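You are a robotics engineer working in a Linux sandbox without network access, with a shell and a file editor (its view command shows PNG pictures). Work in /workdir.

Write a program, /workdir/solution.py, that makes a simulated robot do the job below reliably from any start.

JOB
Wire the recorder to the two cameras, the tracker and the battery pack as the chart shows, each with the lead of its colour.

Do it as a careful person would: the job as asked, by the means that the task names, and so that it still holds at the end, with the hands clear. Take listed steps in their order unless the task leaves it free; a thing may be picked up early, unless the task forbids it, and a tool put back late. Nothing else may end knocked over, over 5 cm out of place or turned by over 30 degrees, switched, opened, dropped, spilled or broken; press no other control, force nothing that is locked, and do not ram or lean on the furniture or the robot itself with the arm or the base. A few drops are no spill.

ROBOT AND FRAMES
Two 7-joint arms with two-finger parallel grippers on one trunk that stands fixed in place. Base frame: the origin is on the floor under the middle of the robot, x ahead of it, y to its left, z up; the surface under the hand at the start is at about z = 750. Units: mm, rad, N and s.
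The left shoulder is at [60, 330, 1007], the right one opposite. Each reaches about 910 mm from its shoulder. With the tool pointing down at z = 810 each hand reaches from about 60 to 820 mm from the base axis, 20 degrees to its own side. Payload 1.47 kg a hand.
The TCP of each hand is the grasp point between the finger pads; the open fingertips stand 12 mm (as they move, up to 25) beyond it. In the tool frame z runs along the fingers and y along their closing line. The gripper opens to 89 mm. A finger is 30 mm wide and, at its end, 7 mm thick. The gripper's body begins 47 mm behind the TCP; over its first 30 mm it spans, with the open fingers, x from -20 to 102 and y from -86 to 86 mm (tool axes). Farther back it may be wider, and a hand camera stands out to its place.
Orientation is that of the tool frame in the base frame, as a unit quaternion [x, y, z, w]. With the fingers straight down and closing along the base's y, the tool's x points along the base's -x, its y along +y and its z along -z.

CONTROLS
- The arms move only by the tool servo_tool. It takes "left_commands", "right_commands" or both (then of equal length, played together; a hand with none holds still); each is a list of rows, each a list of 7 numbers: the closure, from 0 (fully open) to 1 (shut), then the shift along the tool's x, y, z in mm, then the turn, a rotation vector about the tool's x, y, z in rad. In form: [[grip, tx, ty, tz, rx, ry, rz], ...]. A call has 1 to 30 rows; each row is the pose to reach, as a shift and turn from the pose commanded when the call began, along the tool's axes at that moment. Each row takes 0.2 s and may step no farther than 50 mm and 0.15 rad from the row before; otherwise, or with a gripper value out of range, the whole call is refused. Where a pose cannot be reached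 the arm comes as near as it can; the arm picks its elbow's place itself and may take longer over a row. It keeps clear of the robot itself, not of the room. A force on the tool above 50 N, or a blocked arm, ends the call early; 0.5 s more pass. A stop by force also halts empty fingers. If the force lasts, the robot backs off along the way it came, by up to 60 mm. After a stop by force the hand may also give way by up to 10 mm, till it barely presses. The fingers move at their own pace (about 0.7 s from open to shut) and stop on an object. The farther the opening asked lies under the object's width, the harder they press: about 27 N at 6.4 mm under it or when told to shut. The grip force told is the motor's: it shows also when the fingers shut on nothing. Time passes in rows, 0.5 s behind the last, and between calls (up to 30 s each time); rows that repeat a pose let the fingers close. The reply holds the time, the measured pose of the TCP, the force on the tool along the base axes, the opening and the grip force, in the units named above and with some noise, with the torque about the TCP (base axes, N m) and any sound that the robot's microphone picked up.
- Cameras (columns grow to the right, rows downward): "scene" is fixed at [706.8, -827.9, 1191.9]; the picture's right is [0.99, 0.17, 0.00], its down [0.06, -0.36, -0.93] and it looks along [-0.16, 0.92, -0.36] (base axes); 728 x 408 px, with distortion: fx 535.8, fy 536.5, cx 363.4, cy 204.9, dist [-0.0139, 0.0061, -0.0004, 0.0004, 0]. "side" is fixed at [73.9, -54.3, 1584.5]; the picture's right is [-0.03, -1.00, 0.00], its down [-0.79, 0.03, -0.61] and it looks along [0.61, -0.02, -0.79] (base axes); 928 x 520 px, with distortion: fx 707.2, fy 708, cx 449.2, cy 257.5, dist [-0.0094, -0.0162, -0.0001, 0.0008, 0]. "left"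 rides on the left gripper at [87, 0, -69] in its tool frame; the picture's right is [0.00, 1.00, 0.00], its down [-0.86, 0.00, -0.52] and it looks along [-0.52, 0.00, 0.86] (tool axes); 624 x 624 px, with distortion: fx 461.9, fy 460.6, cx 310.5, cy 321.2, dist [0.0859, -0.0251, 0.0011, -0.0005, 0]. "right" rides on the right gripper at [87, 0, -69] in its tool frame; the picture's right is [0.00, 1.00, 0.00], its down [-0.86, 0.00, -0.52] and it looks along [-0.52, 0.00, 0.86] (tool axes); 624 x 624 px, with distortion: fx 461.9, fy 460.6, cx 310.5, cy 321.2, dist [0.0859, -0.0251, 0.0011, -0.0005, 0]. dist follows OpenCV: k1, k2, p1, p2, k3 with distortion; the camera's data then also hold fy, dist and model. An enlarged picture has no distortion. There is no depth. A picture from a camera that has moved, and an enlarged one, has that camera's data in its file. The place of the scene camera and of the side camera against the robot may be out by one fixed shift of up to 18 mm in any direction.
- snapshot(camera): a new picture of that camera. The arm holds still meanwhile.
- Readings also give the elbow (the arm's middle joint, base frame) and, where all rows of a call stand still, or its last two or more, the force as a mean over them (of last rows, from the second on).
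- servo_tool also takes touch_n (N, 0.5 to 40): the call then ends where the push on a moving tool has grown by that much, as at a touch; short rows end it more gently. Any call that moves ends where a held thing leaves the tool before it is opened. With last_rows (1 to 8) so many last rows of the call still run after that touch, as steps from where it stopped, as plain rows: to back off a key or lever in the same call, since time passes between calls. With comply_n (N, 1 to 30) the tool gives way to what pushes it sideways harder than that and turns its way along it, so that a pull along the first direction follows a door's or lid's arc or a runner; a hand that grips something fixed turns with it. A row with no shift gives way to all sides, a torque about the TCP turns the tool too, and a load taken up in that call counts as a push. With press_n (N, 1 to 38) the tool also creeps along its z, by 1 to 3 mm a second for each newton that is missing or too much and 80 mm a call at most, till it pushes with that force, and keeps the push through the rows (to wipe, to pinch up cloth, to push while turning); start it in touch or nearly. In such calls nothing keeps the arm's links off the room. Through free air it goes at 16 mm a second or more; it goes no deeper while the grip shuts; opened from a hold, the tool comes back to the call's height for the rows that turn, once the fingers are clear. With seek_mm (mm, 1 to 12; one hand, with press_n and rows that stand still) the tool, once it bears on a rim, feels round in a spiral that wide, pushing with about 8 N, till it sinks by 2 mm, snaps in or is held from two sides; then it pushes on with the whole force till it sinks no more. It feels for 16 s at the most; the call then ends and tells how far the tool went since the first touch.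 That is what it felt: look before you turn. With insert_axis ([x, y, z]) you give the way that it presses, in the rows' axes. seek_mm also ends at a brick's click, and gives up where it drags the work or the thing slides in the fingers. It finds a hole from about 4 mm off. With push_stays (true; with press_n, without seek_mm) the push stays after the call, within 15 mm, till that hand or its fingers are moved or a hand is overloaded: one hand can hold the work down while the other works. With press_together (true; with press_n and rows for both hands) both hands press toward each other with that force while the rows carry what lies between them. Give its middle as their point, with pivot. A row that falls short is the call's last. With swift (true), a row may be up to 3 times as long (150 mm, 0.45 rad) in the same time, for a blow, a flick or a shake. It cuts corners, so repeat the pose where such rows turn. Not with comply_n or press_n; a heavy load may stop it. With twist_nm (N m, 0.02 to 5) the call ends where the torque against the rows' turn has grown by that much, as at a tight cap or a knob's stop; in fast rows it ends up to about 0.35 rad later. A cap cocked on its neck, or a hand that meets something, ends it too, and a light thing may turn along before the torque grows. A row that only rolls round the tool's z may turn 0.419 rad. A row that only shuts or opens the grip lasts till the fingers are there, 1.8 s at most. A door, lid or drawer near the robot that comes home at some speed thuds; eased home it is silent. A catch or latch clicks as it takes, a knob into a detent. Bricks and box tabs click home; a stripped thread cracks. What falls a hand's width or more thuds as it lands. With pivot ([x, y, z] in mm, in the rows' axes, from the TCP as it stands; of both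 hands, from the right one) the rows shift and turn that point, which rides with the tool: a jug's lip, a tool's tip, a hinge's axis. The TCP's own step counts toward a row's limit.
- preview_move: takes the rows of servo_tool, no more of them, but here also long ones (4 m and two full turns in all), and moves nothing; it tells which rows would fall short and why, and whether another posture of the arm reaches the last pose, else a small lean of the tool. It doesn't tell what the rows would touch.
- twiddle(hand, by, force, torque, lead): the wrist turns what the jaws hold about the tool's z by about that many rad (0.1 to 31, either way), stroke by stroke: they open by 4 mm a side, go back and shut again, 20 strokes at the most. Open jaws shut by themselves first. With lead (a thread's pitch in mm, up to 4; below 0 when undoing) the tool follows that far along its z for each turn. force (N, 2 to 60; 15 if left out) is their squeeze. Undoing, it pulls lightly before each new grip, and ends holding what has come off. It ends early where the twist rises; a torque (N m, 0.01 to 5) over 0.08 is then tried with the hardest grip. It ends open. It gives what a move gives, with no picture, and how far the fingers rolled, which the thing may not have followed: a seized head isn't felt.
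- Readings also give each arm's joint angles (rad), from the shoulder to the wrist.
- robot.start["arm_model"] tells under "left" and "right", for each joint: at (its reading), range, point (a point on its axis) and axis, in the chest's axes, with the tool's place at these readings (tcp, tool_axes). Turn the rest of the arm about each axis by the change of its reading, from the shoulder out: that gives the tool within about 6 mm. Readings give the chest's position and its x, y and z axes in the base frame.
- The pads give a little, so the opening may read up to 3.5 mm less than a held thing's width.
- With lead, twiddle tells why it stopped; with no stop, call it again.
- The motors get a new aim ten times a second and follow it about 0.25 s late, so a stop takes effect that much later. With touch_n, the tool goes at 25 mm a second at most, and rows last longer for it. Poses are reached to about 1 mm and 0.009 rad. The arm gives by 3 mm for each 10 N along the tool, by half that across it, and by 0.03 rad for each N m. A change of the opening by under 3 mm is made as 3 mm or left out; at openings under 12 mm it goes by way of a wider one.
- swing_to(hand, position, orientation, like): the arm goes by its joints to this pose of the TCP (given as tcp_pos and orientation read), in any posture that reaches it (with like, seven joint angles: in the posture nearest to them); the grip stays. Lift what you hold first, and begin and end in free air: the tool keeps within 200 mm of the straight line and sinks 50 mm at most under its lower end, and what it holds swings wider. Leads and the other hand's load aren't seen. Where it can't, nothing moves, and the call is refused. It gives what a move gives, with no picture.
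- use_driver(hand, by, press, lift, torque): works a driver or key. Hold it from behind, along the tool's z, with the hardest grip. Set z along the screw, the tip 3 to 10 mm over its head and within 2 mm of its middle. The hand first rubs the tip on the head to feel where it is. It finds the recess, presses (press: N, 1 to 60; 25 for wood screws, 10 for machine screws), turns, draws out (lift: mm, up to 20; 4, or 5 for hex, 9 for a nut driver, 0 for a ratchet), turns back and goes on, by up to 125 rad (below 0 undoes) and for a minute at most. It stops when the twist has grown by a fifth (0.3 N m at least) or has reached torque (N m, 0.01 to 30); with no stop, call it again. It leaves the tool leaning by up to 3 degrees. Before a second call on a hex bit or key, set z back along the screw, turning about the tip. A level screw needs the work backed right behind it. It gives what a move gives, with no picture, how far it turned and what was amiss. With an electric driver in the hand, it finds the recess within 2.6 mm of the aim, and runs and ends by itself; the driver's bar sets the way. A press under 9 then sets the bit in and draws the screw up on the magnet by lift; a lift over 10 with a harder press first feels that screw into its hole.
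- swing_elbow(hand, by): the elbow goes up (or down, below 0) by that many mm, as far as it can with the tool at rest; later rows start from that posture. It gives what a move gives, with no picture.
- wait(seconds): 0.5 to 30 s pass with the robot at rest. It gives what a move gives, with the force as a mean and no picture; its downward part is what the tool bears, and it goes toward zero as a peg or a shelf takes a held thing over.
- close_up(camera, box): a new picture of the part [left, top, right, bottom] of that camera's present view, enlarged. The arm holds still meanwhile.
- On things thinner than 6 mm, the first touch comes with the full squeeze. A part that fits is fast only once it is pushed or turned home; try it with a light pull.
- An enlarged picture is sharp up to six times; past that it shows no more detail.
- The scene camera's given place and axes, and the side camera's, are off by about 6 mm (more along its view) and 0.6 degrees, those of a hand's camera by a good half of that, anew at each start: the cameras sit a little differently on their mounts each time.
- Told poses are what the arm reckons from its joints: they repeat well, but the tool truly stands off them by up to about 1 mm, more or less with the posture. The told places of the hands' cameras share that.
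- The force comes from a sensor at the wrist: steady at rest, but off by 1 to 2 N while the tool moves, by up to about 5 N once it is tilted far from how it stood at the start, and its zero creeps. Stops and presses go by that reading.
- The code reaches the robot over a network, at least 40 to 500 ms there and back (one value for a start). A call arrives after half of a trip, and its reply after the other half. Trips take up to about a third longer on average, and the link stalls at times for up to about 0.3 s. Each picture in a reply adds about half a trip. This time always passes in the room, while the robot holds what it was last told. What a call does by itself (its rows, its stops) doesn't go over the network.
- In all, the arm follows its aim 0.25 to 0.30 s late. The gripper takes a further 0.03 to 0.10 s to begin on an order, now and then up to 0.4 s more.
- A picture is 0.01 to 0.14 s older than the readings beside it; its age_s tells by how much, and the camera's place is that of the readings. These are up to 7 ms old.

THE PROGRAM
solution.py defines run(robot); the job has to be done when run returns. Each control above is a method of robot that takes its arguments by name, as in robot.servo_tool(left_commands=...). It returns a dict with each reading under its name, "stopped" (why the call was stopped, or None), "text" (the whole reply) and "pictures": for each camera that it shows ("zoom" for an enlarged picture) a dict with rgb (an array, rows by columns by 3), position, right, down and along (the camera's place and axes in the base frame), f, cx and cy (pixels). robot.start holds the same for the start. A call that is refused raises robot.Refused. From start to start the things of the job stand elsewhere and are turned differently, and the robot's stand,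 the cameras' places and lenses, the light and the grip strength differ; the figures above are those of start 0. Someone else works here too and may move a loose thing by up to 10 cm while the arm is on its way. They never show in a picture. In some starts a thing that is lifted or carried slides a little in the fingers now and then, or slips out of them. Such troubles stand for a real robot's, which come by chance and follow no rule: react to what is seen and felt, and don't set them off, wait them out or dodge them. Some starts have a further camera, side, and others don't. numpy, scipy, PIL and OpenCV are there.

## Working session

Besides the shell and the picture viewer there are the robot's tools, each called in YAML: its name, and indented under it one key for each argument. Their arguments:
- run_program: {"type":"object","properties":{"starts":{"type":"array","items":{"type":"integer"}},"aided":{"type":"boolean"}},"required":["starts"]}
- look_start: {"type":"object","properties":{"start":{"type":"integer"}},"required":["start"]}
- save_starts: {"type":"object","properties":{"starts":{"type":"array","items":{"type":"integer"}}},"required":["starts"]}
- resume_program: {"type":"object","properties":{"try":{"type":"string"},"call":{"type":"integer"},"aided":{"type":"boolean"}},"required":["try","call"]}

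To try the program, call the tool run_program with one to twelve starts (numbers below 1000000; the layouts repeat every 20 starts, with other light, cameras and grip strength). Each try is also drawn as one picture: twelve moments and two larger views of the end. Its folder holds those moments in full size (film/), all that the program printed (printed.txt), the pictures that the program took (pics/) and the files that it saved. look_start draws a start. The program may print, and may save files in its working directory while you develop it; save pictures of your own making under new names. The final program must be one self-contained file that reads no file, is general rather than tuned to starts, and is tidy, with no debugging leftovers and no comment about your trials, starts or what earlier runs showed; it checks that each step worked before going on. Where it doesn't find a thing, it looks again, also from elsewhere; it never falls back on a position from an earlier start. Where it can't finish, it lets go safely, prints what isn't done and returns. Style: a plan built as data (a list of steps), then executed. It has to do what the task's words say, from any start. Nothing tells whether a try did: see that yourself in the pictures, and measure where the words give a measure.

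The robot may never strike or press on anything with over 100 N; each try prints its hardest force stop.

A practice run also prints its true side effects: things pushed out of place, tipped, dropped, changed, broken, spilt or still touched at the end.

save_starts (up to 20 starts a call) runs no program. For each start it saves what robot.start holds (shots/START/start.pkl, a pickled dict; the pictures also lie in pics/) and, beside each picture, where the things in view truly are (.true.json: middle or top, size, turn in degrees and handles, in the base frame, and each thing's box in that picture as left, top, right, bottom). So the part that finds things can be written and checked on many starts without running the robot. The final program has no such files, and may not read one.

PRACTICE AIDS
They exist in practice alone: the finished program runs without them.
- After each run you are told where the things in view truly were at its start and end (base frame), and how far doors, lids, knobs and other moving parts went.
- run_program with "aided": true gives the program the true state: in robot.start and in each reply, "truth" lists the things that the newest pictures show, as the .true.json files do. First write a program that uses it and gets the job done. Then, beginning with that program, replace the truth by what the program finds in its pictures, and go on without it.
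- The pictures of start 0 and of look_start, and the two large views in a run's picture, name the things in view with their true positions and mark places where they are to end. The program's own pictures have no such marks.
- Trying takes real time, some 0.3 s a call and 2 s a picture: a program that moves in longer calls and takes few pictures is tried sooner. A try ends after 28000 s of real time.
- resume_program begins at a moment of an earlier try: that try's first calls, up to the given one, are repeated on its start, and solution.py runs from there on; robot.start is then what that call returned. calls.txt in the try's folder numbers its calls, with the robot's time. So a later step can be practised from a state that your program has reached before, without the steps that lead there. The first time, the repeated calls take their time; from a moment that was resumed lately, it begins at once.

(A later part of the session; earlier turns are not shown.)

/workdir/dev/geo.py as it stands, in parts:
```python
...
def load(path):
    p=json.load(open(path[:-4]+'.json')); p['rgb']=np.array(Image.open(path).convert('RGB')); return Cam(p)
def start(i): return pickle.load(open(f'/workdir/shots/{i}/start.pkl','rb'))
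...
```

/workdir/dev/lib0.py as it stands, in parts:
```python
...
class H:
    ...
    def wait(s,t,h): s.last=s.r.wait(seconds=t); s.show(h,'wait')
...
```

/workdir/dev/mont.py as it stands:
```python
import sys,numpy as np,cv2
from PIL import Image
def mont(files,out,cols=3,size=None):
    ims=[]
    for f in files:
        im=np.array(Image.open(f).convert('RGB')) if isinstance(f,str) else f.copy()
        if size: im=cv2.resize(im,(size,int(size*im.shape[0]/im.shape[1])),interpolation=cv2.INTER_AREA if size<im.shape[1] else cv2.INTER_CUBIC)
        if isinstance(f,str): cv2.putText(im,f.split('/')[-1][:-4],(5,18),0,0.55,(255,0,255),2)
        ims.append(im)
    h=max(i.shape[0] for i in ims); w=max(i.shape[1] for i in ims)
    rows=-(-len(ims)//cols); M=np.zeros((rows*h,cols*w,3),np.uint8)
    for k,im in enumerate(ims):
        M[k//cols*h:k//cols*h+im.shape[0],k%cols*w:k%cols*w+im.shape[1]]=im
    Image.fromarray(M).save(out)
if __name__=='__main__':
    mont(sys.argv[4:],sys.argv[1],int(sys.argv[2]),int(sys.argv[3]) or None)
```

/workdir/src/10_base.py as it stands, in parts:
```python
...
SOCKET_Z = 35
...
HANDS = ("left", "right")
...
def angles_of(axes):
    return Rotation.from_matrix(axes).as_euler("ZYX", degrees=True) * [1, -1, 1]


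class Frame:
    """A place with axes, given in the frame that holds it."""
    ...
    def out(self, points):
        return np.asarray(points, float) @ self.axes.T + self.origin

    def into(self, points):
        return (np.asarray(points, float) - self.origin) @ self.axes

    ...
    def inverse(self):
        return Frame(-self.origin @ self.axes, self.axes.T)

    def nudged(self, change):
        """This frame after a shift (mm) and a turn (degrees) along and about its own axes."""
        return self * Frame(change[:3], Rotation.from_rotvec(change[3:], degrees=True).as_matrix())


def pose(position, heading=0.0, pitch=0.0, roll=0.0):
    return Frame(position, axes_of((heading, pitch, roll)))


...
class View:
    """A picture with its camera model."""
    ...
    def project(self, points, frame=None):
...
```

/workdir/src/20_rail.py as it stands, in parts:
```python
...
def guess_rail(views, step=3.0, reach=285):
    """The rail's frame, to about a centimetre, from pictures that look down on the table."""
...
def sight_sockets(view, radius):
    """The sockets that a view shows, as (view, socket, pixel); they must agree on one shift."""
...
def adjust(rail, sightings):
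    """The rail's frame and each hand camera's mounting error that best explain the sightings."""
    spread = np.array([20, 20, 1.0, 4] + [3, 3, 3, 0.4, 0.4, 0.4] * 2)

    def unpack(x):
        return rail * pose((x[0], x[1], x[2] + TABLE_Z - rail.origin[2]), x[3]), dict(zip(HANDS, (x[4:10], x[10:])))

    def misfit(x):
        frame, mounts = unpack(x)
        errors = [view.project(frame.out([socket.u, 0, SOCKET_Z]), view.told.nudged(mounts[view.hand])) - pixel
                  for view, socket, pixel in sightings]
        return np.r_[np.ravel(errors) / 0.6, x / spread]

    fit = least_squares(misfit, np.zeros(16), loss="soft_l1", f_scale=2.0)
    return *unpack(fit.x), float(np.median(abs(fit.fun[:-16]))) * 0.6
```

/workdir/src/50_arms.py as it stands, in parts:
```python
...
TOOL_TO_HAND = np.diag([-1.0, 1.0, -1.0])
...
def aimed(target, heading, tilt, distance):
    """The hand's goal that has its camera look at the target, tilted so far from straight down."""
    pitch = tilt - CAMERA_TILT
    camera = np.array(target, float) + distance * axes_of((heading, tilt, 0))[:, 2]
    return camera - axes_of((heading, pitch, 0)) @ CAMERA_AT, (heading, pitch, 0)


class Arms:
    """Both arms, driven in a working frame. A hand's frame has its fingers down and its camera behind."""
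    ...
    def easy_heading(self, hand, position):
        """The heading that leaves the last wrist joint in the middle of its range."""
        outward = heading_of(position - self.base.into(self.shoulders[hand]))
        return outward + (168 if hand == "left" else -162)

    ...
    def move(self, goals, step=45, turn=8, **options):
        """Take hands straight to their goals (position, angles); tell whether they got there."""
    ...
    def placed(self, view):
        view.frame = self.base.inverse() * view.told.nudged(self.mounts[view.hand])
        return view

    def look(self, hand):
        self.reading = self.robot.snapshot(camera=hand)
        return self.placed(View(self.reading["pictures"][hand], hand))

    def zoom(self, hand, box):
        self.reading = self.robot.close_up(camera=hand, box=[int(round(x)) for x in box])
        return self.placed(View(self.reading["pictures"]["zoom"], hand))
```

run_program:
  starts: [12,8]

```text
start 12: the program crashed; ended at 6 s after 2 calls; force stops 0; side effects: none; picture: runs/007_start12/film.png
truly, at the start (base frame, mm): yellow lead middle [638.0, 31.0, 753.0]; yellow plug middle [780.0, -99.0, 757.0], turned -132.0 degrees; yellow plug middle [496.0, 161.0, 757.0], turned 48.0 degrees; red lead middle [669.0, -118.0, 753.0]; red plug middle [520.0, 1.0, 758.0], turned 52.0 degrees; red plug middle [818.0, -236.0, 755.0], turned -128.0 degrees; blue lead middle [707.0, 54.0, 752.0]; blue plug middle [839.0, -83.0, 755.0], turned -136.0 degrees; blue plug middle [575.0, 190.0, 755.0], turned 44.0 degrees; green lead middle [581.0, -75.0, 752.0]; green plug middle [446.0, 60.0, 756.0], turned 45.0 degrees; green plug middle [716.0, -210.0, 756.0], turned -135.0 degrees
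truly, at the end (base frame, mm): yellow lead middle [638.0, 31.0, 753.0]; yellow plug middle [780.0, -99.0, 757.0], turned -132.0 degrees; yellow plug middle [496.0, 161.0, 757.0], turned 48.0 degrees; red lead middle [669.0, -118.0, 753.0]; red plug middle [520.0, 1.0, 758.0], turned 52.0 degrees; red plug middle [818.0, -236.0, 755.0], turned -128.0 degrees; blue lead middle [707.0, 54.0, 752.0]; blue plug middle [839.0, -83.0, 755.0], turned -136.0 degrees; blue plug middle [575.0, 190.0, 755.0], turned 44.0 degrees; green lead middle [581.0, -75.0, 752.0]; green plug middle [446.0, 60.0, 756.0], turned 45.0 degrees; camera box middle [785.0, -439.0, 771.0], turned -41.0 degrees; shipping label middle [877.0, -340.0, 825.0], turned -45.0 degrees; label feeder middle [895.0, -321.0, 787.0], turned -45.0 degrees
guess [399.22  23.42 750.  ] [-45.  -0.   0.]
Traceback (most recent call last):
  File "solution.py", line 390, in run
    print(k,ok,h,[x[1].u for x in s],arms.goal_now(h),arms.reading[h+'_joint angles'])
                                     ~~~~~~~~~~~~~^^^
  File "solution.py", line 313, in goal_now
    place = self.place(hand)
  File "solution.py", line 295, in place
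    axes = Rotation.from_quat(self.reading[hand + "_orientation"]).as_matrix() @ TOOL_TO_HAND
                              ~~~~~~~~~~~~^^^^^^^^^^^^^^^^^^^^^^^
KeyError: 'left_orientation'

start 8: the program crashed; ended at 6 s after 2 calls; force stops 0; side effects: none; picture: runs/007_start8/film.png
truly, at the start (base frame, mm): yellow lead middle [691.0, 74.0, 753.0]; yellow plug middle [827.0, -62.0, 757.0], turned -130.0 degrees; yellow plug middle [570.0, 225.0, 757.0], turned 35.0 degrees; red lead middle [660.0, -100.0, 752.0]; red plug middle [544.0, 52.0, 755.0], turned 37.0 degrees; red plug middle [775.0, -250.0, 755.0], turned -143.0 degrees; blue lead middle [775.0, -28.0, 752.0]; blue plug middle [883.0, -185.0, 755.0], turned -145.0 degrees; blue plug middle [668.0, 129.0, 755.0], turned 35.0 degrees; green lead middle [650.0, 10.0, 752.0]; green plug middle [522.0, 151.0, 756.0], turned 42.0 degrees; green plug middle [779.0, -131.0, 756.0], turned -138.0 degrees
truly, at the end (base frame, mm): yellow lead middle [691.0, 74.0, 753.0]; yellow plug middle [827.0, -62.0, 757.0], turned -130.0 degrees; yellow plug middle [570.0, 225.0, 757.0], turned 35.0 degrees; red lead middle [660.0, -100.0, 752.0]; red plug middle [544.0, 52.0, 755.0], turned 37.0 degrees; red plug middle [775.0, -250.0, 755.0], turned -143.0 degrees; blue lead middle [775.0, -28.0, 752.0]; blue plug middle [883.0, -185.0, 755.0], turned -145.0 degrees; blue plug middle [668.0, 129.0, 755.0], turned 35.0 degrees; green lead middle [650.0, 10.0, 752.0]; green plug middle [522.0, 151.0, 756.0], turned 42.0 degrees; green plug middle [779.0, -131.0, 756.0], turned -138.0 degrees; camera box middle [785.0, -439.0, 771.0], turned -41.0 degrees; shipping label middle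 [877.0, -340.0, 825.0], turned -45.0 degrees; label feeder middle [895.0, -321.0, 787.0], turned -45.0 degrees
guess [396.22  29.42 750.  ] [-45.  -0.   0.]
Traceback (most recent call last):
  File "solution.py", line 390, in run
    print(k,ok,h,[x[1].u for x in s],arms.goal_now(h),arms.reading[h+'_joint angles'])
                                     ~~~~~~~~~~~~~^^^
  File "solution.py", line 313, in goal_now
    place = self.place(hand)
  File "solution.py", line 295, in place
    axes = Rotation.from_quat(self.reading[hand + "_orientation"]).as_matrix() @ TOOL_TO_HAND
                              ~~~~~~~~~~~~^^^^^^^^^^^^^^^^^^^^^^^
KeyError: 'left_orientation'
```

```bash
ls /workdir/runs
```

```text
002_start0
003_start0
004_start0
005_start0
006_start0
007_start12
007_start8
```

```bash
cd /workdir; python3 - <<'EOF'
s=open('src/50_arms.py').read()
s=s.replace('''        self.reading = self.robot.snapshot(camera=hand)
        return self.placed(View(self.reading["pictures"][hand], hand))''','''        return self.placed(View(self.robot.snapshot(camera=hand)["pictures"][hand], hand))''')
s=s.replace('''        self.reading = self.robot.close_up(camera=hand, box=[int(round(x)) for x in box])
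        return self.placed(View(self.reading["pictures"]["zoom"], hand))''','''        reply = self.robot.close_up(camera=hand, box=[int(round(x)) for x in box])
        return self.placed(View(reply["pictures"]["zoom"], hand))''')
open('src/50_arms.py','w').write(s)
EOF
cat src/10_base.py src/20_rail.py src/50_arms.py dev/x_survey.py > solution.py
```

```text
(no output)
```

run_program:
  starts: [12,8]

```text
start 12: the program ran to its end; ended at 40 s after 23 calls; force stops 0; side effects: none; picture: runs/008_start12/film.png
truly, at the start (base frame, mm): yellow lead middle [638.0, 31.0, 753.0]; yellow plug middle [780.0, -99.0, 757.0], turned -132.0 degrees; yellow plug middle [496.0, 161.0, 757.0], turned 48.0 degrees; red lead middle [669.0, -118.0, 753.0]; red plug middle [520.0, 1.0, 758.0], turned 52.0 degrees; red plug middle [818.0, -236.0, 755.0], turned -128.0 degrees; blue lead middle [707.0, 54.0, 752.0]; blue plug middle [839.0, -83.0, 755.0], turned -136.0 degrees; blue plug middle [575.0, 190.0, 755.0], turned 44.0 degrees; green lead middle [581.0, -75.0, 752.0]; green plug middle [446.0, 60.0, 756.0], turned 45.0 degrees; green plug middle [716.0, -210.0, 756.0], turned -135.0 degrees
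truly, at the end (base frame, mm): yellow lead middle [638.0, 31.0, 753.0]; yellow plug middle [780.0, -99.0, 757.0], turned -132.0 degrees; yellow plug middle [496.0, 161.0, 757.0], turned 48.0 degrees; red lead middle [669.0, -118.0, 753.0]; red plug middle [520.0, 1.0, 758.0], turned 52.0 degrees; red plug middle [818.0, -236.0, 755.0], turned -128.0 degrees; blue lead middle [707.0, 54.0, 752.0]; blue plug middle [839.0, -83.0, 755.0], turned -136.0 degrees; blue plug middle [575.0, 190.0, 755.0], turned 44.0 degrees; green lead middle [581.0, -75.0, 752.0]; green plug middle [446.0, 60.0, 756.0], turned 45.0 degrees; green plug middle [716.0, -210.0, 756.0], turned -135.0 degrees; shipping label middle [877.0, -340.0, 825.0], turned -45.0 degrees; label feeder middle [895.0, -321.0, 787.0], turned -45.0 degrees; camera box middle [785.0, -439.0, 771.0], turned -41.0 degrees; wiring chart middle [840.0, 128.0, 883.0], turned -42.0 degrees
truly, parts that move: return carton left bottom flap turns from 90 (shut) to 0 (open) degrees: 0 at the start, 0 to 0 on the way, 0 at the end; return carton left wall turns from 90 (shut) to 0 (open) degrees: 2 at the start, 2 to 2 on the way, 2 at the end; return carton left top flap turns from 90 (shut) to 0 (open) degrees: 0 at the start, 0 to 0 on the way, 0 at the end
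guess [399.22  23.42 750.  ] [-45.  -0.   0.]
0 True left [85, 165, 205, 245] (array([100.34, -82.83, 174.2 ]), array([90.03, 14.01, -0.09])) [0.949, 0.37, 0.04, 1.688, -0.279, 1.147, -1.246]
0 True right [245, 285, 365] (array([310.63, -58.23, 173.  ]), array([45.04, 13.89, -0.35])) [2.016, -0.438, -1.721, 2.11, -0.696, 0.829, -2.468]
[403.    23.94 749.33] [-44.94  -0.     0.  ] {'left': array([-2.31,  0.98, -1.21, -0.08, -0.12, -0.06]), 'right': array([ 1.66,  2.04, -5.48, -0.12,  0.1 ,  0.09])} 0.06569634012956271
1 True left [0, 85] (array([ 41.65, -25.89, 132.27]), array([55.18,  8.98,  0.  ])) [0.749, 0.152, 0.084, 2.14, -0.209, 0.775, -1.988]
1 True right [285, 365, 450] (array([345.47, -46.65, 122.07]), array([39.9 , 29.2 ,  0.25])) [2.262, -0.415, -2.114, 2.196, -1.182, 0.433, -2.004]
[399.11  24.32 750.31] [-45.03  -0.     0.  ] {'left': array([-0.26,  0.42, -4.38,  0.05,  0.09,  0.  ]), 'right': array([ 1.99, -1.39, -9.48, -0.33, -0.01,  0.31])} 0.09919823779009107
2 True left [0, 85, 165, 205] (array([119.83, -75.9 , 118.29]), array([89.98, 31.12, -0.06])) [1.11, 0.572, -0.058, 1.587, -0.531, 1.197, -1.047]
2 True right [365, 450] (array([455.55, -42.89, 143.69]), array([-230.03,   14.15,   -0.03])) [2.609, -0.703, -2.503, 1.421, -0.168, 1.114, 1.712]
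[399.47  23.48 750.85] [-45.05  -0.     0.  ] {'left': array([-1.41,  1.72, -5.04,  0.3 ,  0.15, -0.01]), 'right': array([ 0.97, -0.34, -9.59, -0.24,  0.03,  0.23])} 0.11066725281330038
3 True left [0, 85, 165] (array([ 88.06, -28.25, 130.55]), array([135.17,  14.13,   0.31])) [0.93, 0.48, -0.089, 1.627, -0.124, 1.229, -0.668]
3 True right [245, 285, 365, 450] (array([422.26, -59.24, 122.05]), array([-235.11,   28.6 ,    0.08])) [2.379, -0.646, -2.374, 1.712, 0.086, 0.901, 1.583]
[399.27  24.2  750.14] [-45.11  -0.     0.  ] {'left': array([-0.49, -0.28, -4.66, -0.06,  0.1 ,  0.06]), 'right': array([ 2.01, -1.15, -9.66, -0.3 , -0.12,  0.11])} 0.25713592107896943
left (array([ 99.94,  71.57, 235.96]), array([270.55, -31.14,   0.09])) [1.239, 0.335, -0.494, 1.684, -0.419, 1.185, 1.724]
right (array([379.67,  71.12, 236.06]), array([-90.27, -30.84,  -0.01])) [2.347, -0.775, -1.92, 1.634, -0.597, 0.759, -0.298]
sim 39.2 real 48.46948981285095

start 8: the program ran to its end; ended at 39 s after 24 calls; force stops 0; side effects: none; picture: runs/008_start8/film.png
truly, at the start (base frame, mm): yellow lead middle [691.0, 74.0, 753.0]; yellow plug middle [827.0, -62.0, 757.0], turned -130.0 degrees; yellow plug middle [570.0, 225.0, 757.0], turned 35.0 degrees; red lead middle [660.0, -100.0, 752.0]; red plug middle [544.0, 52.0, 755.0], turned 37.0 degrees; red plug middle [775.0, -250.0, 755.0], turned -143.0 degrees; blue lead middle [775.0, -28.0, 752.0]; blue plug middle [883.0, -185.0, 755.0], turned -145.0 degrees; blue plug middle [668.0, 129.0, 755.0], turned 35.0 degrees; green lead middle [650.0, 10.0, 752.0]; green plug middle [522.0, 151.0, 756.0], turned 42.0 degrees; green plug middle [779.0, -131.0, 756.0], turned -138.0 degrees
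truly, at the end (base frame, mm): yellow lead middle [691.0, 74.0, 753.0]; yellow plug middle [827.0, -62.0, 757.0], turned -130.0 degrees; yellow plug middle [570.0, 225.0, 757.0], turned 35.0 degrees; red lead middle [660.0, -100.0, 752.0]; red plug middle [544.0, 52.0, 755.0], turned 37.0 degrees; red plug middle [775.0, -250.0, 755.0], turned -143.0 degrees; blue lead middle [775.0, -28.0, 752.0]; blue plug middle [883.0, -185.0, 755.0], turned -145.0 degrees; blue plug middle [668.0, 129.0, 755.0], turned 35.0 degrees; green lead middle [650.0, 10.0, 752.0]; green plug middle [522.0, 151.0, 756.0], turned 42.0 degrees; green plug middle [779.0, -131.0, 756.0], turned -138.0 degrees; shipping label middle [877.0, -340.0, 825.0], turned -45.0 degrees; label feeder middle [895.0, -321.0, 787.0], turned -45.0 degrees; camera box middle [785.0, -439.0, 771.0], turned -41.0 degrees; wiring chart middle [847.0, 148.0, 883.0], turned -45.0 degrees
truly, parts that move: return carton left bottom flap turns from 90 (shut) to 0 (open) degrees: 0 at the start, 0 to 0 on the way, 0 at the end
guess [396.22  29.42 750.  ] [-45.  -0.   0.]
0 True left [0, 85, 165, 205, 245] (array([100.12, -82.34, 173.  ]), array([90.26, 14.  ,  0.14])) [1.306, 0.374, -0.379, 1.721, -0.117, 1.117, -1.351]
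0 True right [285, 365] (array([311.41, -58.86, 173.7 ]), array([45.09, 13.67,  0.22])) [0.96, 0.106, -0.773, 2.155, 0.052, 0.674, -2.983]
[395.73  25.13 749.88] [-45.  -0.   0.] {'left': array([ 2.37,  2.22, -3.42, -0.17, -0.12, -0.2 ]), 'right': array([-1.03, -0.32,  3.71,  0.06, -0.05,  0.02])} 0.13502167908379192
1 True left [0, 85] (array([ 41.3 , -26.49, 133.62]), array([54.67,  9.1 ,  0.04])) [1.159, 0.136, -0.326, 2.166, -0.131, 0.768, -2.044]
1 True right [365, 450] (array([344.65, -45.87, 121.12]), array([39.93, 29.33, -0.1 ])) [0.916, 0.257, -0.738, 2.33, 0.094, 0.133, -2.906]
[399.74  21.8  749.84] [-45.07  -0.     0.  ] {'left': array([-1.73,  1.63, -2.87, -0.34, -0.34, -0.15]), 'right': array([-4.33,  1.49,  6.26, -0.12, -0.14,  0.08])} 0.13621999701828713
2 True left [0, 85, 165, 205, 245] (array([119.84, -75.55, 119.06]), array([90.27, 31.17, -0.03])) [1.395, 0.618, -0.422, 1.587, -0.318, 1.14, -1.169]
2 True right [285, 365, 450] (array([454.97, -41.92, 145.36]), array([-230.43,   14.31,    0.2 ])) [0.492, 0.805, -0.881, 1.361, 0.864, 1.354, 1.18]
[399.03  23.44 750.76] [-44.84  -0.     0.  ] {'left': array([ 0.63, -1.35, -2.67, -1.28, -0.43, -0.22]), 'right': array([-1.39,  2.07,  6.61, -0.17, -0.18, -0.03])} 0.15344637043057222
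3 True left [0, 85, 165] (array([ 88.32, -29.28, 131.34]), array([134.49,  13.97,   0.21])) [1.25, 0.52, -0.482, 1.634, 0.07, 1.218, -0.803]
3 True right [205, 285, 365, 450] (array([421.64, -59.1 , 121.64]), array([-234.73,   28.78,   -0.22])) [0.48, 0.675, -0.815, 1.637, 1.042, 1.281, 1.045]
[399.06  23.81 750.72] [-44.89  -0.     0.  ] {'left': array([ 0.99, -0.53, -2.62, -1.08, -0.45, -0.27]), 'right': array([-0.92,  1.71,  6.6 , -0.23, -0.26,  0.03])} 0.2837325600689553
left (array([ 99.3 ,  71.68, 236.28]), array([270.03, -31.03,  -0.04])) [1.491, 0.398, -0.805, 1.695, -0.283, 1.148, 1.634]
right (array([379.46,  71.45, 235.18]), array([-89.82, -30.63,   0.08])) [0.501, 0.436, -0.459, 1.607, 0.724, 0.822, -1.091]
sim 38.4 real 50.393481969833374
```

```bash
ls /workdir/runs/008*/ /workdir/runs/008_start8/pics
```

```text
/workdir/runs/008_start12/:
cal.pkl
calls.txt
film
film.png
pics
printed.txt
solution.py

/workdir/runs/008_start8/:
cal.pkl
calls.txt
film
film.png
pics
printed.txt
solution.py

/workdir/runs/008_start8/pics:
000_left.json
000_left.png
000_right.json
000_right.png
000_scene.json
000_scene.png
000_side.json
000_side.png
002_left.json
002_left.png
004_right.json
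004_right.png
006_left.json
006_left.png
007_right.json
007_right.png
011_left.json
011_left.png
012_right.json
012_right.png
015_left.json
015_left.png
016_right.json
016_right.png
018_left.json
018_left.png
028_left.json
028_left.png
029_right.json
029_right.png
```

```bash
cd /workdir; python3 dev/mont.py v/a.png 3 624 runs/008_start8/pics/{018_left,028_left,029_right}.png $(ls runs/008_start12/pics/*.png | tail -3); cat runs/008_start8/calls.txt; cat runs/008_start8/pics/028_left.json
```

```text
1 5.0 s servo_tool
2 5.2 s snapshot
3 5.5 s snapshot
4 7.7 s servo_tool
5 7.9 s snapshot
6 8.2 s snapshot
7 13.8 s servo_tool
8 17.8 s servo_tool
9 18.0 s snapshot
10 18.4 s snapshot
11 21.1 s servo_tool
12 21.3 s snapshot
13 21.6 s snapshot
14 25.6 s servo_tool
15 25.8 s snapshot
16 27.4 s servo_tool
17 28.4 s servo_tool
18 29.4 s servo_tool
19 30.5 s servo_tool
20 31.8 s servo_tool
21 36.7 s servo_tool
22 38.4 s servo_tool
23 38.6 s snapshot
24 39.0 s snapshot
{"position": [546.9, 31.6, 1089.9], "right": [0.7093, -0.7049, -0.0018], "down": [-0.7049, -0.7093, 0.0019], "along": [-0.0025, -0.0001, -1.0], "f": 461.9, "cx": 310.5, "cy": 321.2, "fy": 460.6, "dist": [0.0859, -0.0251, 0.0011, -0.0005, 0], "model": "radial", "age_s": 0.131}
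```

View /workdir/v/a.png

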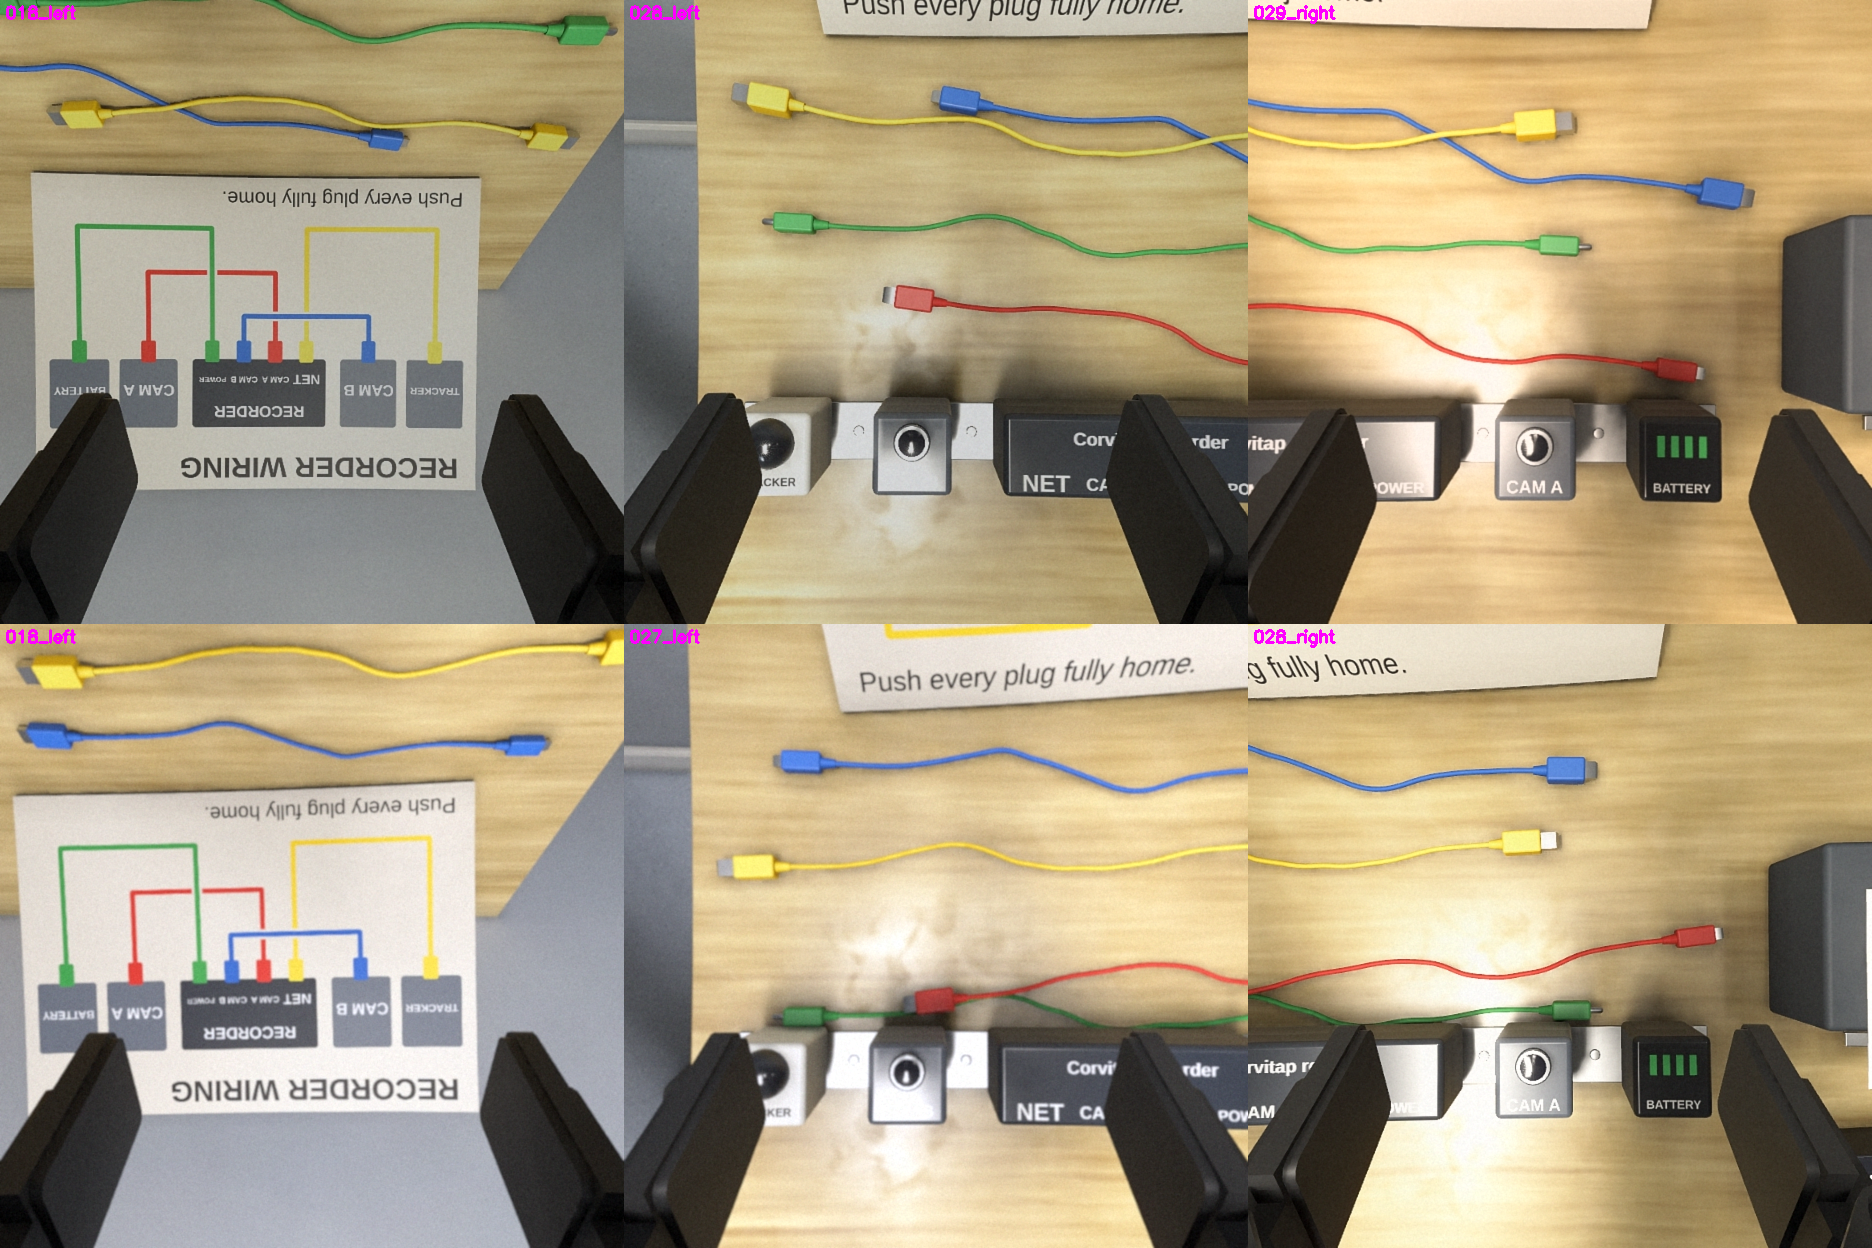

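```bash
cd /workdir; cat > dev/dbg.py <<'EOF'


# ======== development wrapper (not part of the final program)
import pickle as _pk, time as _time, sys as _sys
np.set_printoptions(precision=2, suppress=True, linewidth=200)
_TRUE = pose((399.3, 24.2, 750), -45)
_log = open('log.txt', 'w', buffering=1)
def LOG(*a): print(*a, file=_log)
def _f(a, n=1): return '[' + ' '.join(f'{x:.{n}f}' for x in np.ravel(a)) + ']'
class Spy:
    def __init__(s, robot): s.r = robot; s.start = robot.start; s.Refused = robot.Refused; s.n = 0; s.truth = None; s.last = robot.start
    def __getattr__(s, name):
        def call(**kw):
            r = getattr(s.r, name)(**kw); s.n += 1
            f = _sys._getframe(1); who = []
            while f and f.f_code.co_name not in ('run', '_run', '<module>'):
                if f.f_code.co_name not in ('play', '<lambda>', '<listcomp>'): who.append(f.f_code.co_name)
                f = f.f_back
            opts = {k: v for k, v in kw.items() if not k.endswith('_commands')}
            hands = [h for h in HANDS if h + '_commands' in kw]
            line = f"{s.n} {'<'.join(who[:3])} {opts or ''}"
            if 'left_tcp_pos' in r:
                s.last = r
                line = f"{r['time_s']:.0f}s " + line
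                for h in hands or HANDS:
                    p = _TRUE.inverse() * Frame(r[h + '_tcp_pos'], Rotation.from_quat(r[h + '_orientation']).as_matrix() @ TOOL_TO_HAND)
                    line += f" | {h[0].upper()} {_f(p.origin)} {_f(angles_of(p.axes))} F{_f(np.array(r[h + '_contact_force']) @ _TRUE.axes)} w{r[h + '_gripper_width']} q{_f(r[h + '_joint angles'])}"
                extra = [l for l in r['text'].split('\n') if not l.startswith(('time_s', 'left_', 'right_', 'chest', 'left joints', 'right joints', 'truth'))]
                if extra: line += ' || ' + ' / '.join(extra)
            LOG(line)
            if r.get('truth') and r.get('pictures'):
                s.truth = r['truth']['things'] if isinstance(r['truth'], dict) else r['truth']
                LOG('     T', '; '.join(f"{t['name'][0]} {_f(_TRUE.into(t['centre']))} {(t['yaw'] + 135) % 360:.0f} t{t['tilt']:.0f}" for t in s.truth if t['name'].endswith('plug')))
            return r
        return call
_run = run
def run(robot):
    t0 = _time.time(); spy = Spy(robot)
    _run(spy)
    print('real', round(_time.time() - t0), 'calls', spy.n)
EOF
cat > dev/off.py <<'EOF'
import sys,time,glob,json,pickle,os; sys.path.insert(0,'/workdir/dev')
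from PIL import Image
exec(''.join(open(f).read() for f in sorted(glob.glob('/workdir/src/[0-8]*.py'))))
from mont import mont
np.set_printoptions(precision=2, suppress=True, linewidth=200)
TRUE=pose((399.3,24.2,750),-45)
def loadview(f,hand=None,cal=None):
    p=json.load(open(f[:-4]+'.json')); p['rgb']=np.array(Image.open(f).convert('RGB'))
    v=View(p,hand or f.split('_')[-1][:-4]); v.file=f
    if cal is None and os.path.exists(os.path.dirname(f)+'/../cal.pkl'): cal=pickle.load(open(os.path.dirname(f)+'/../cal.pkl','rb'))
    if cal: v.frame=Frame(*cal['base']).inverse()*v.told.nudged(cal['mounts'][v.hand])
    return v
def handpics(run): return [f for f in sorted(glob.glob(run+'/pics/*.png')) if f.endswith(('left.png','right.png')) and not os.path.basename(f).startswith('000')]
EOF
cat > dev/t2.py <<'EOF'
from off import *
for run in sys.argv[1:]:
    views=[loadview(f) for f in handpics(run)[:8]]
    cal=pickle.load(open(run+'/cal.pkl','rb')); rail=Frame(*cal['base'])
    S=[s for v in views for s in sight_sockets(v,8)]
    for mode in ('plain','focal'):
        spread=np.array([20,20,1,4]+[3,3,5,.4,.4,.4]*2+[1e-6 if mode=='plain' else .03]*2)
        def mis(x):
            fr=rail*pose((x[0],x[1],x[2]+750-rail.origin[2]),x[3]); e=[]
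            for v,s,px in S:
                k=HANDS.index(v.hand)
                q=v.project(fr.out([s.u,0,35]),v.told.nudged(x[4+6*k:10+6*k]))
                e.append((q-v.centre)*(1+x[16+k])+v.centre-px)
            return np.r_[np.ravel(e)/.6,x/spread]
        f=least_squares(mis,np.zeros(18),x_scale=spread)
        print(run,mode,f.x[:16],f.x[16:]*100,np.sqrt(np.mean(f.fun[:-18]**2))*.6)
    for (v,s,px),e in zip(S,f.fun[:-18].reshape(-1,2)*.6): print('  ',v.file[-13:-4],s.u,e,end='')
    print()
EOF
python3 dev/t2.py runs/008_start8 runs/008_start12; cat runs/008_start12/pics/018_left.json
```

```text
runs/008_start8 plain [ 0.05  0.04  0.47 -0.01  0.86 -0.28 -2.39 -0.94 -0.43 -0.23 -1.04  1.36  6.85 -0.27 -0.24  0.02] [0. 0.] 0.5254130452304739
runs/008_start8 focal [ 0.08  0.11  0.53 -0.01  0.97 -0.15 -3.17 -0.93 -0.46 -0.24 -1.13  1.37  5.64 -0.29 -0.22  0.02] [0.4  0.59] 0.5210081486882943
   /002_left 0 [-0.    0.95]   /002_left 85 [-0.53  0.83]   /002_left 165 [-0.5   0.87]   /002_left 205 [-0.5   1.28]   /002_left 245 [-0.37  1.2 ]   004_right 245 [-0.17  0.05]   004_right 285 [ 0.14 -0.18]   004_right 365 [ 0.11 -0.26]   004_right 450 [-0.16  0.02]   /006_left 0 [0.33 0.43]   /006_left 85 [-0.17 -0.74]   /006_left 165 [ 0.03 -1.91]   007_right 365 [-0.17  0.2 ]   007_right 450 [-0.06  0.27]   /011_left 0 [0.19 0.26]   /011_left 85 [-0.1  -0.05]   /011_left 165 [ 0.05 -0.44]   /011_left 205 [ 0.2 -0.5]   /011_left 245 [ 0.39 -0.57]   012_right 285 [0.13 0.22]   012_right 365 [0.1  0.11]   012_right 450 [0.33 0.29]   /015_left 0 [ 0.68 -1.3 ]   /015_left 85 [ 0.63 -0.29]   /015_left 165 [-0.52  0.35]   016_right 205 [-0.08 -0.07]   016_right 285 [-0.12 -0.14]   016_right 365 [-0.09 -0.25]   016_right 450 [ 0.01 -0.21]
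runs/008_start12 plain [ 0.04  0.01  0.3  -0.   -0.55 -0.16 -4.83 -0.06  0.1   0.07  1.83 -0.85 -9.71 -0.25 -0.09  0.14] [0. 0.] 0.4331917512061696
runs/008_start12 focal [  0.05   0.1    0.27  -0.01  -0.43  -0.05  -5.68  -0.04   0.07   0.07   1.6   -0.79 -10.51  -0.24  -0.03   0.16] [0.46 0.46] 0.41532800468410924
   /003_left 0 [ 0.53 -0.07]   /003_left 85 [ 0.13 -0.03]   /003_left 165 [-0.09 -0.01]   /003_left 205 [ 0.07 -0.02]   /003_left 245 [ 0.14 -0.02]   004_right 245 [0.4 0.1]   004_right 285 [ 0.26 -0.06]   004_right 365 [ 0.05 -0.23]   004_right 450 [-0.18 -0.28]   /006_left 0 [-0.25  0.89]   /006_left 85 [0.09 0.85]   007_right 285 [-0.15 -0.43]   007_right 365 [-0.14 -0.84]   007_right 450 [-0.32 -0.96]   /011_left 0 [-0.4  -0.09]   /011_left 85 [-0.27  0.09]   /011_left 165 [-0.27  0.3 ]   /011_left 205 [0.01 0.53]   012_right 365 [0.14 0.64]   012_right 450 [0.34 0.94]   /015_left 0 [ 0.45 -0.84]   /015_left 85 [ 0.11 -0.8 ]   /015_left 165 [ 0.01 -0.69]   016_right 245 [-0.39  0.09]   016_right 285 [-0.3   0.19]   016_right 365 [-0.02  0.36]   016_right 450 [0.16 0.65]
{"position": [511.3, -118.1, 1077.7], "right": [-0.7056, 0.7086, -0.0027], "down": [0.3282, 0.33, 0.8851], "along": [0.6281, 0.6237, -0.4654], "f": 461.9, "cx": 310.5, "cy": 321.2, "fy": 460.6, "dist": [0.0859, -0.0251, 0.0011, -0.0005, 0], "model": "radial", "age_s": 0.02}
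```

```bash
cd /workdir; sed -i 's/\[3, 3, 3, 0.4, 0.4, 0.4\] \* 2/[3, 3, 6, 0.4, 0.4, 0.4] * 2/' src/20_rail.py; sed -i 's/(168 if hand == "left" else -162)/(168 if hand == "left" else -180)/' src/50_arms.py
cat > dev/x_survey.py <<'EOF'
def run(robot):
    arms = Arms(robot)
    arms.base = guess_rail([View(robot.start["pictures"][h], h) for h in HANDS])
    stations = [
        dict(left=(100, 90, 45, 260), right=(370, 25, 45, 260)),
        dict(left=(60, 55, 40, 200), right=(420, 140, 42, 220)),
        dict(left=(120, 90, 62, 210), right=(380, 100, 58, 210)),
        dict(left=(60, 135, 45, 200), right=(330, 110, 38, 200)),
    ]
    sightings=[]; views=[]
    for k,st in enumerate(stations):
        ok=arms.move({h:aimed((u,0,SOCKET_Z),hd,t,d) for h,(u,hd,t,d) in st.items()})
        arms.reading=robot.wait(seconds=.5)
        for h in st:
            v=arms.look(h); s=sight_sockets(v,16 if k==0 else 8); sightings+=s; views.append(v)
            LOG(k,ok,h,[x[1].u for x in s])
        arms.base,arms.mounts,err=adjust(arms.base,sightings)
    print(arms.base.origin,angles_of(arms.base.axes)[0].round(2),*arms.mounts.values(),round(err,2))
    arms.move({'left':aimed((150,350,130),90,62,440),'right':((430,-20,230),(200,0,0))})
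    chart=arms.look('left')
    arms.move({'left':aimed((100,120,0),270,0,340),'right':aimed((380,120,0),270,0,340)})
    over=[arms.look(h) for h in ('right','left')]
    _pk.dump(dict(base=(arms.base.origin,arms.base.axes),mounts=arms.mounts),open('cal.pkl','wb'))
    T=[t for t in robot.truth if t['name'].endswith('plug') and arms.base.into(t['centre'])[0]<200]
    arms.move({'right':((450,-20,230),(270,0,0))})
    for t in sorted(T,key=lambda t:t['name'][0] not in 'yr')[:3]:
        p=arms.base.into(t['centre']); hd=t['yaw']+135
        arms.move({'left':((p[0],min(p[1],230),125),(hd,0,0))}); arms.reading=robot.wait(seconds=.5); arms.look('left')
EOF
cat src/10_base.py src/20_rail.py src/50_arms.py dev/x_survey.py dev/dbg.py > solution.py
```

```text
(no output)
```

run_program:
  starts: [8,3,4,7]
  aided: true

```text
start 8: the program ran to its end; ended at 48 s after 33 calls; force stops 0; side effects: none; picture: runs/009_start8/film.png
truly, at the start (base frame, mm): yellow lead middle [691.0, 74.0, 753.0]; yellow plug middle [827.0, -62.0, 757.0], turned -130.0 degrees; yellow plug middle [570.0, 225.0, 757.0], turned 35.0 degrees; red lead middle [660.0, -100.0, 752.0]; red plug middle [544.0, 52.0, 755.0], turned 37.0 degrees; red plug middle [775.0, -250.0, 755.0], turned -143.0 degrees; blue lead middle [775.0, -28.0, 752.0]; blue plug middle [883.0, -185.0, 755.0], turned -145.0 degrees; blue plug middle [668.0, 129.0, 755.0], turned 35.0 degrees; green lead middle [650.0, 10.0, 752.0]; green plug middle [522.0, 151.0, 756.0], turned 42.0 degrees; green plug middle [779.0, -131.0, 756.0], turned -138.0 degrees
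truly, at the end (base frame, mm): yellow lead middle [691.0, 74.0, 753.0]; yellow plug middle [827.0, -62.0, 757.0], turned -130.0 degrees; yellow plug middle [570.0, 225.0, 757.0], turned 35.0 degrees; red lead middle [660.0, -100.0, 752.0]; red plug middle [544.0, 52.0, 755.0], turned 37.0 degrees; red plug middle [775.0, -250.0, 755.0], turned -143.0 degrees; blue lead middle [775.0, -28.0, 752.0]; blue plug middle [883.0, -185.0, 755.0], turned -145.0 degrees; blue plug middle [668.0, 129.0, 755.0], turned 35.0 degrees; green lead middle [650.0, 10.0, 752.0]; green plug middle [522.0, 151.0, 756.0], turned 42.0 degrees; green plug middle [779.0, -131.0, 756.0], turned -138.0 degrees; wiring chart middle [847.0, 148.0, 883.0], turned -45.0 degrees; shipping label middle [877.0, -340.0, 825.0], turned -45.0 degrees; camera box middle [785.0, -439.0, 771.0], turned -41.0 degrees; label feeder middle [895.0, -321.0, 787.0], turned -45.0 degrees
truly, parts that move: return carton left wall turns from 90 (shut) to 0 (open) degrees: 2 at the start, 2 to 2 on the way, 2 at the end; return carton left bottom flap turns from 90 (shut) to 0 (open) degrees: 0 at the start, 0 to 0 on the way, 0 at the end
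[399.27  23.98 750.29] -44.91 [ 0.5   2.47 -1.99 -0.2  -0.33 -0.14] [-0.55  1.49  6.76 -0.21 -0.33  0.  ] 0.13
real 63 calls 33

start 3: the program ran to its end; ended at 52 s after 33 calls; force stops 0; side effects: none; picture: runs/009_start3/film.png
truly, at the start (base frame, mm): yellow lead middle [652.0, 42.0, 753.0]; yellow plug middle [794.0, -88.0, 757.0], turned -132.0 degrees; yellow plug middle [509.0, 171.0, 757.0], turned 48.0 degrees; red lead middle [605.0, -61.0, 752.0]; red plug middle [489.0, 90.0, 755.0], turned 38.0 degrees; red plug middle [722.0, -210.0, 755.0], turned -142.0 degrees; blue lead middle [722.0, 33.0, 752.0]; blue plug middle [859.0, -100.0, 755.0], turned -134.0 degrees; blue plug middle [586.0, 165.0, 755.0], turned 46.0 degrees; green lead middle [715.0, -55.0, 752.0]; green plug middle [582.0, 82.0, 756.0], turned 44.0 degrees; green plug middle [850.0, -190.0, 756.0], turned -136.0 degrees
truly, at the end (base frame, mm): yellow lead middle [652.0, 42.0, 753.0]; yellow plug middle [794.0, -88.0, 757.0], turned -132.0 degrees; yellow plug middle [509.0, 171.0, 757.0], turned 48.0 degrees; red lead middle [605.0, -61.0, 752.0]; red plug middle [489.0, 90.0, 755.0], turned 38.0 degrees; red plug middle [722.0, -210.0, 755.0], turned -142.0 degrees; blue lead middle [722.0, 33.0, 752.0]; blue plug middle [859.0, -100.0, 755.0], turned -134.0 degrees; blue plug middle [586.0, 165.0, 755.0], turned 46.0 degrees; green lead middle [715.0, -55.0, 752.0]; green plug middle [582.0, 82.0, 756.0], turned 44.0 degrees; green plug middle [850.0, -190.0, 756.0], turned -136.0 degrees; shipping label middle [877.0, -339.0, 825.0], turned -45.0 degrees; camera box middle [785.0, -438.0, 771.0], turned -41.0 degrees; label feeder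 middle [895.0, -321.0, 787.0], turned -45.0 degrees; wiring chart middle [848.0, 82.0, 883.0], turned -45.0 degrees
truly, parts that move: return carton left wall turns from 90 (shut) to 0 (open) degrees: 2 at the start, 2 to 2 on the way, 2 at the end; return carton left bottom flap turns from 90 (shut) to 0 (open) degrees: 0 at the start, 0 to 0 on the way, 0 at the end
[399.84  24.07 750.58] -44.89 [-1.75  2.62  3.18 -0.13 -0.11 -0.03] [ 0.41  1.11 -3.82 -0.08 -0.14  0.05] 0.37
real 67 calls 33

start 4: the program ran to its end; ended at 61 s after 33 calls; force stops 0; side effects: none; picture: runs/009_start4/film.png
truly, at the start (base frame, mm): yellow lead middle [625.0, 16.0, 753.0]; yellow plug middle [782.0, -87.0, 757.0], turned -117.0 degrees; yellow plug middle [482.0, 142.0, 757.0], turned 49.0 degrees; red lead middle [634.0, -108.0, 752.0]; red plug middle [504.0, 31.0, 755.0], turned 43.0 degrees; red plug middle [763.0, -246.0, 755.0], turned -137.0 degrees; blue lead middle [744.0, 7.0, 752.0]; blue plug middle [879.0, -127.0, 755.0], turned -135.0 degrees; blue plug middle [609.0, 140.0, 755.0], turned 45.0 degrees; green lead middle [709.0, -48.0, 752.0]; green plug middle [578.0, 91.0, 756.0], turned 40.0 degrees; green plug middle [846.0, -182.0, 756.0], turned -134.0 degrees
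truly, at the end (base frame, mm): yellow lead middle [625.0, 16.0, 753.0]; yellow plug middle [782.0, -87.0, 757.0], turned -117.0 degrees; yellow plug middle [482.0, 142.0, 757.0], turned 49.0 degrees; red lead middle [634.0, -108.0, 752.0]; red plug middle [504.0, 31.0, 755.0], turned 43.0 degrees; red plug middle [763.0, -246.0, 755.0], turned -137.0 degrees; blue lead middle [744.0, 7.0, 752.0]; blue plug middle [879.0, -127.0, 755.0], turned -135.0 degrees; blue plug middle [609.0, 140.0, 755.0], turned 45.0 degrees; green lead middle [709.0, -48.0, 752.0]; green plug middle [578.0, 91.0, 756.0], turned 40.0 degrees; green plug middle [846.0, -182.0, 756.0], turned -134.0 degrees; wiring chart middle [830.0, 137.0, 883.0], turned -40.0 degrees; shipping label middle [877.0, -340.0, 825.0], turned -45.0 degrees; camera box middle [785.0, -439.0, 771.0], turned -41.0 degrees; label feeder middle [895.0, -321.0, 787.0], turned -45.0 degrees
truly, parts that move: return carton left wall turns from 90 (shut) to 0 (open) degrees: 2 at the start, 2 to 2 on the way, 2 at the end
[399.21  24.3  750.88] -45.1 [ 2.62  0.27 -0.91  0.01  0.15 -0.02] [ 6.87 -1.46  0.27  0.27  0.1   0.28] 0.1
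real 71 calls 33

start 7: the program ran to its end; ended at 56 s after 33 calls; force stops 0; side effects: none; picture: runs/009_start7/film.png
truly, at the start (base frame, mm): yellow lead middle [706.0, 14.0, 753.0]; yellow plug middle [851.0, -112.0, 757.0], turned -131.0 degrees; yellow plug middle [561.0, 140.0, 757.0], turned 49.0 degrees; red lead middle [588.0, -32.0, 753.0]; red plug middle [471.0, 117.0, 755.0], turned 39.0 degrees; red plug middle [708.0, -177.0, 755.0], turned -140.0 degrees; blue lead middle [745.0, 29.0, 752.0]; blue plug middle [886.0, -98.0, 755.0], turned -132.0 degrees; blue plug middle [604.0, 156.0, 755.0], turned 48.0 degrees; green lead middle [647.0, -96.0, 753.0]; green plug middle [500.0, 20.0, 756.0], turned 56.0 degrees; green plug middle [791.0, -219.0, 756.0], turned -130.0 degrees; wiring chart middle [789.0, 178.0, 883.0], turned -49.0 degrees
truly, at the end (base frame, mm): yellow lead middle [706.0, 14.0, 753.0]; yellow plug middle [851.0, -112.0, 757.0], turned -131.0 degrees; yellow plug middle [561.0, 140.0, 757.0], turned 49.0 degrees; red lead middle [588.0, -32.0, 753.0]; red plug middle [471.0, 117.0, 755.0], turned 39.0 degrees; red plug middle [708.0, -177.0, 755.0], turned -140.0 degrees; blue lead middle [745.0, 29.0, 752.0]; blue plug middle [886.0, -98.0, 755.0], turned -132.0 degrees; blue plug middle [604.0, 156.0, 755.0], turned 48.0 degrees; green lead middle [647.0, -96.0, 753.0]; green plug middle [500.0, 20.0, 756.0], turned 56.0 degrees; green plug middle [791.0, -219.0, 756.0], turned -130.0 degrees; wiring chart middle [789.0, 178.0, 883.0], turned -49.0 degrees; shipping label middle [877.0, -340.0, 825.0], turned -45.0 degrees; camera box middle [785.0, -439.0, 771.0], turned -41.0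 degrees; label feeder middle [895.0, -321.0, 787.0], turned -45.0 degrees
truly, parts that move: return carton left wall turns from 90 (shut) to 0 (open) degrees: 2 at the start, 2 to 2 on the way, 2 at the end; return carton left bottom flap turns from 90 (shut) to 0 (open) degrees: 0 at the start, 0 to 0 on the way, 0 at the end
[399.31  24.56 749.95] -45.1 [ 4.18 -0.39  0.09  0.14  0.08  0.19] [-1.96 -1.22  1.26  0.24 -0.34 -0.02] 0.12
real 67 calls 33
```

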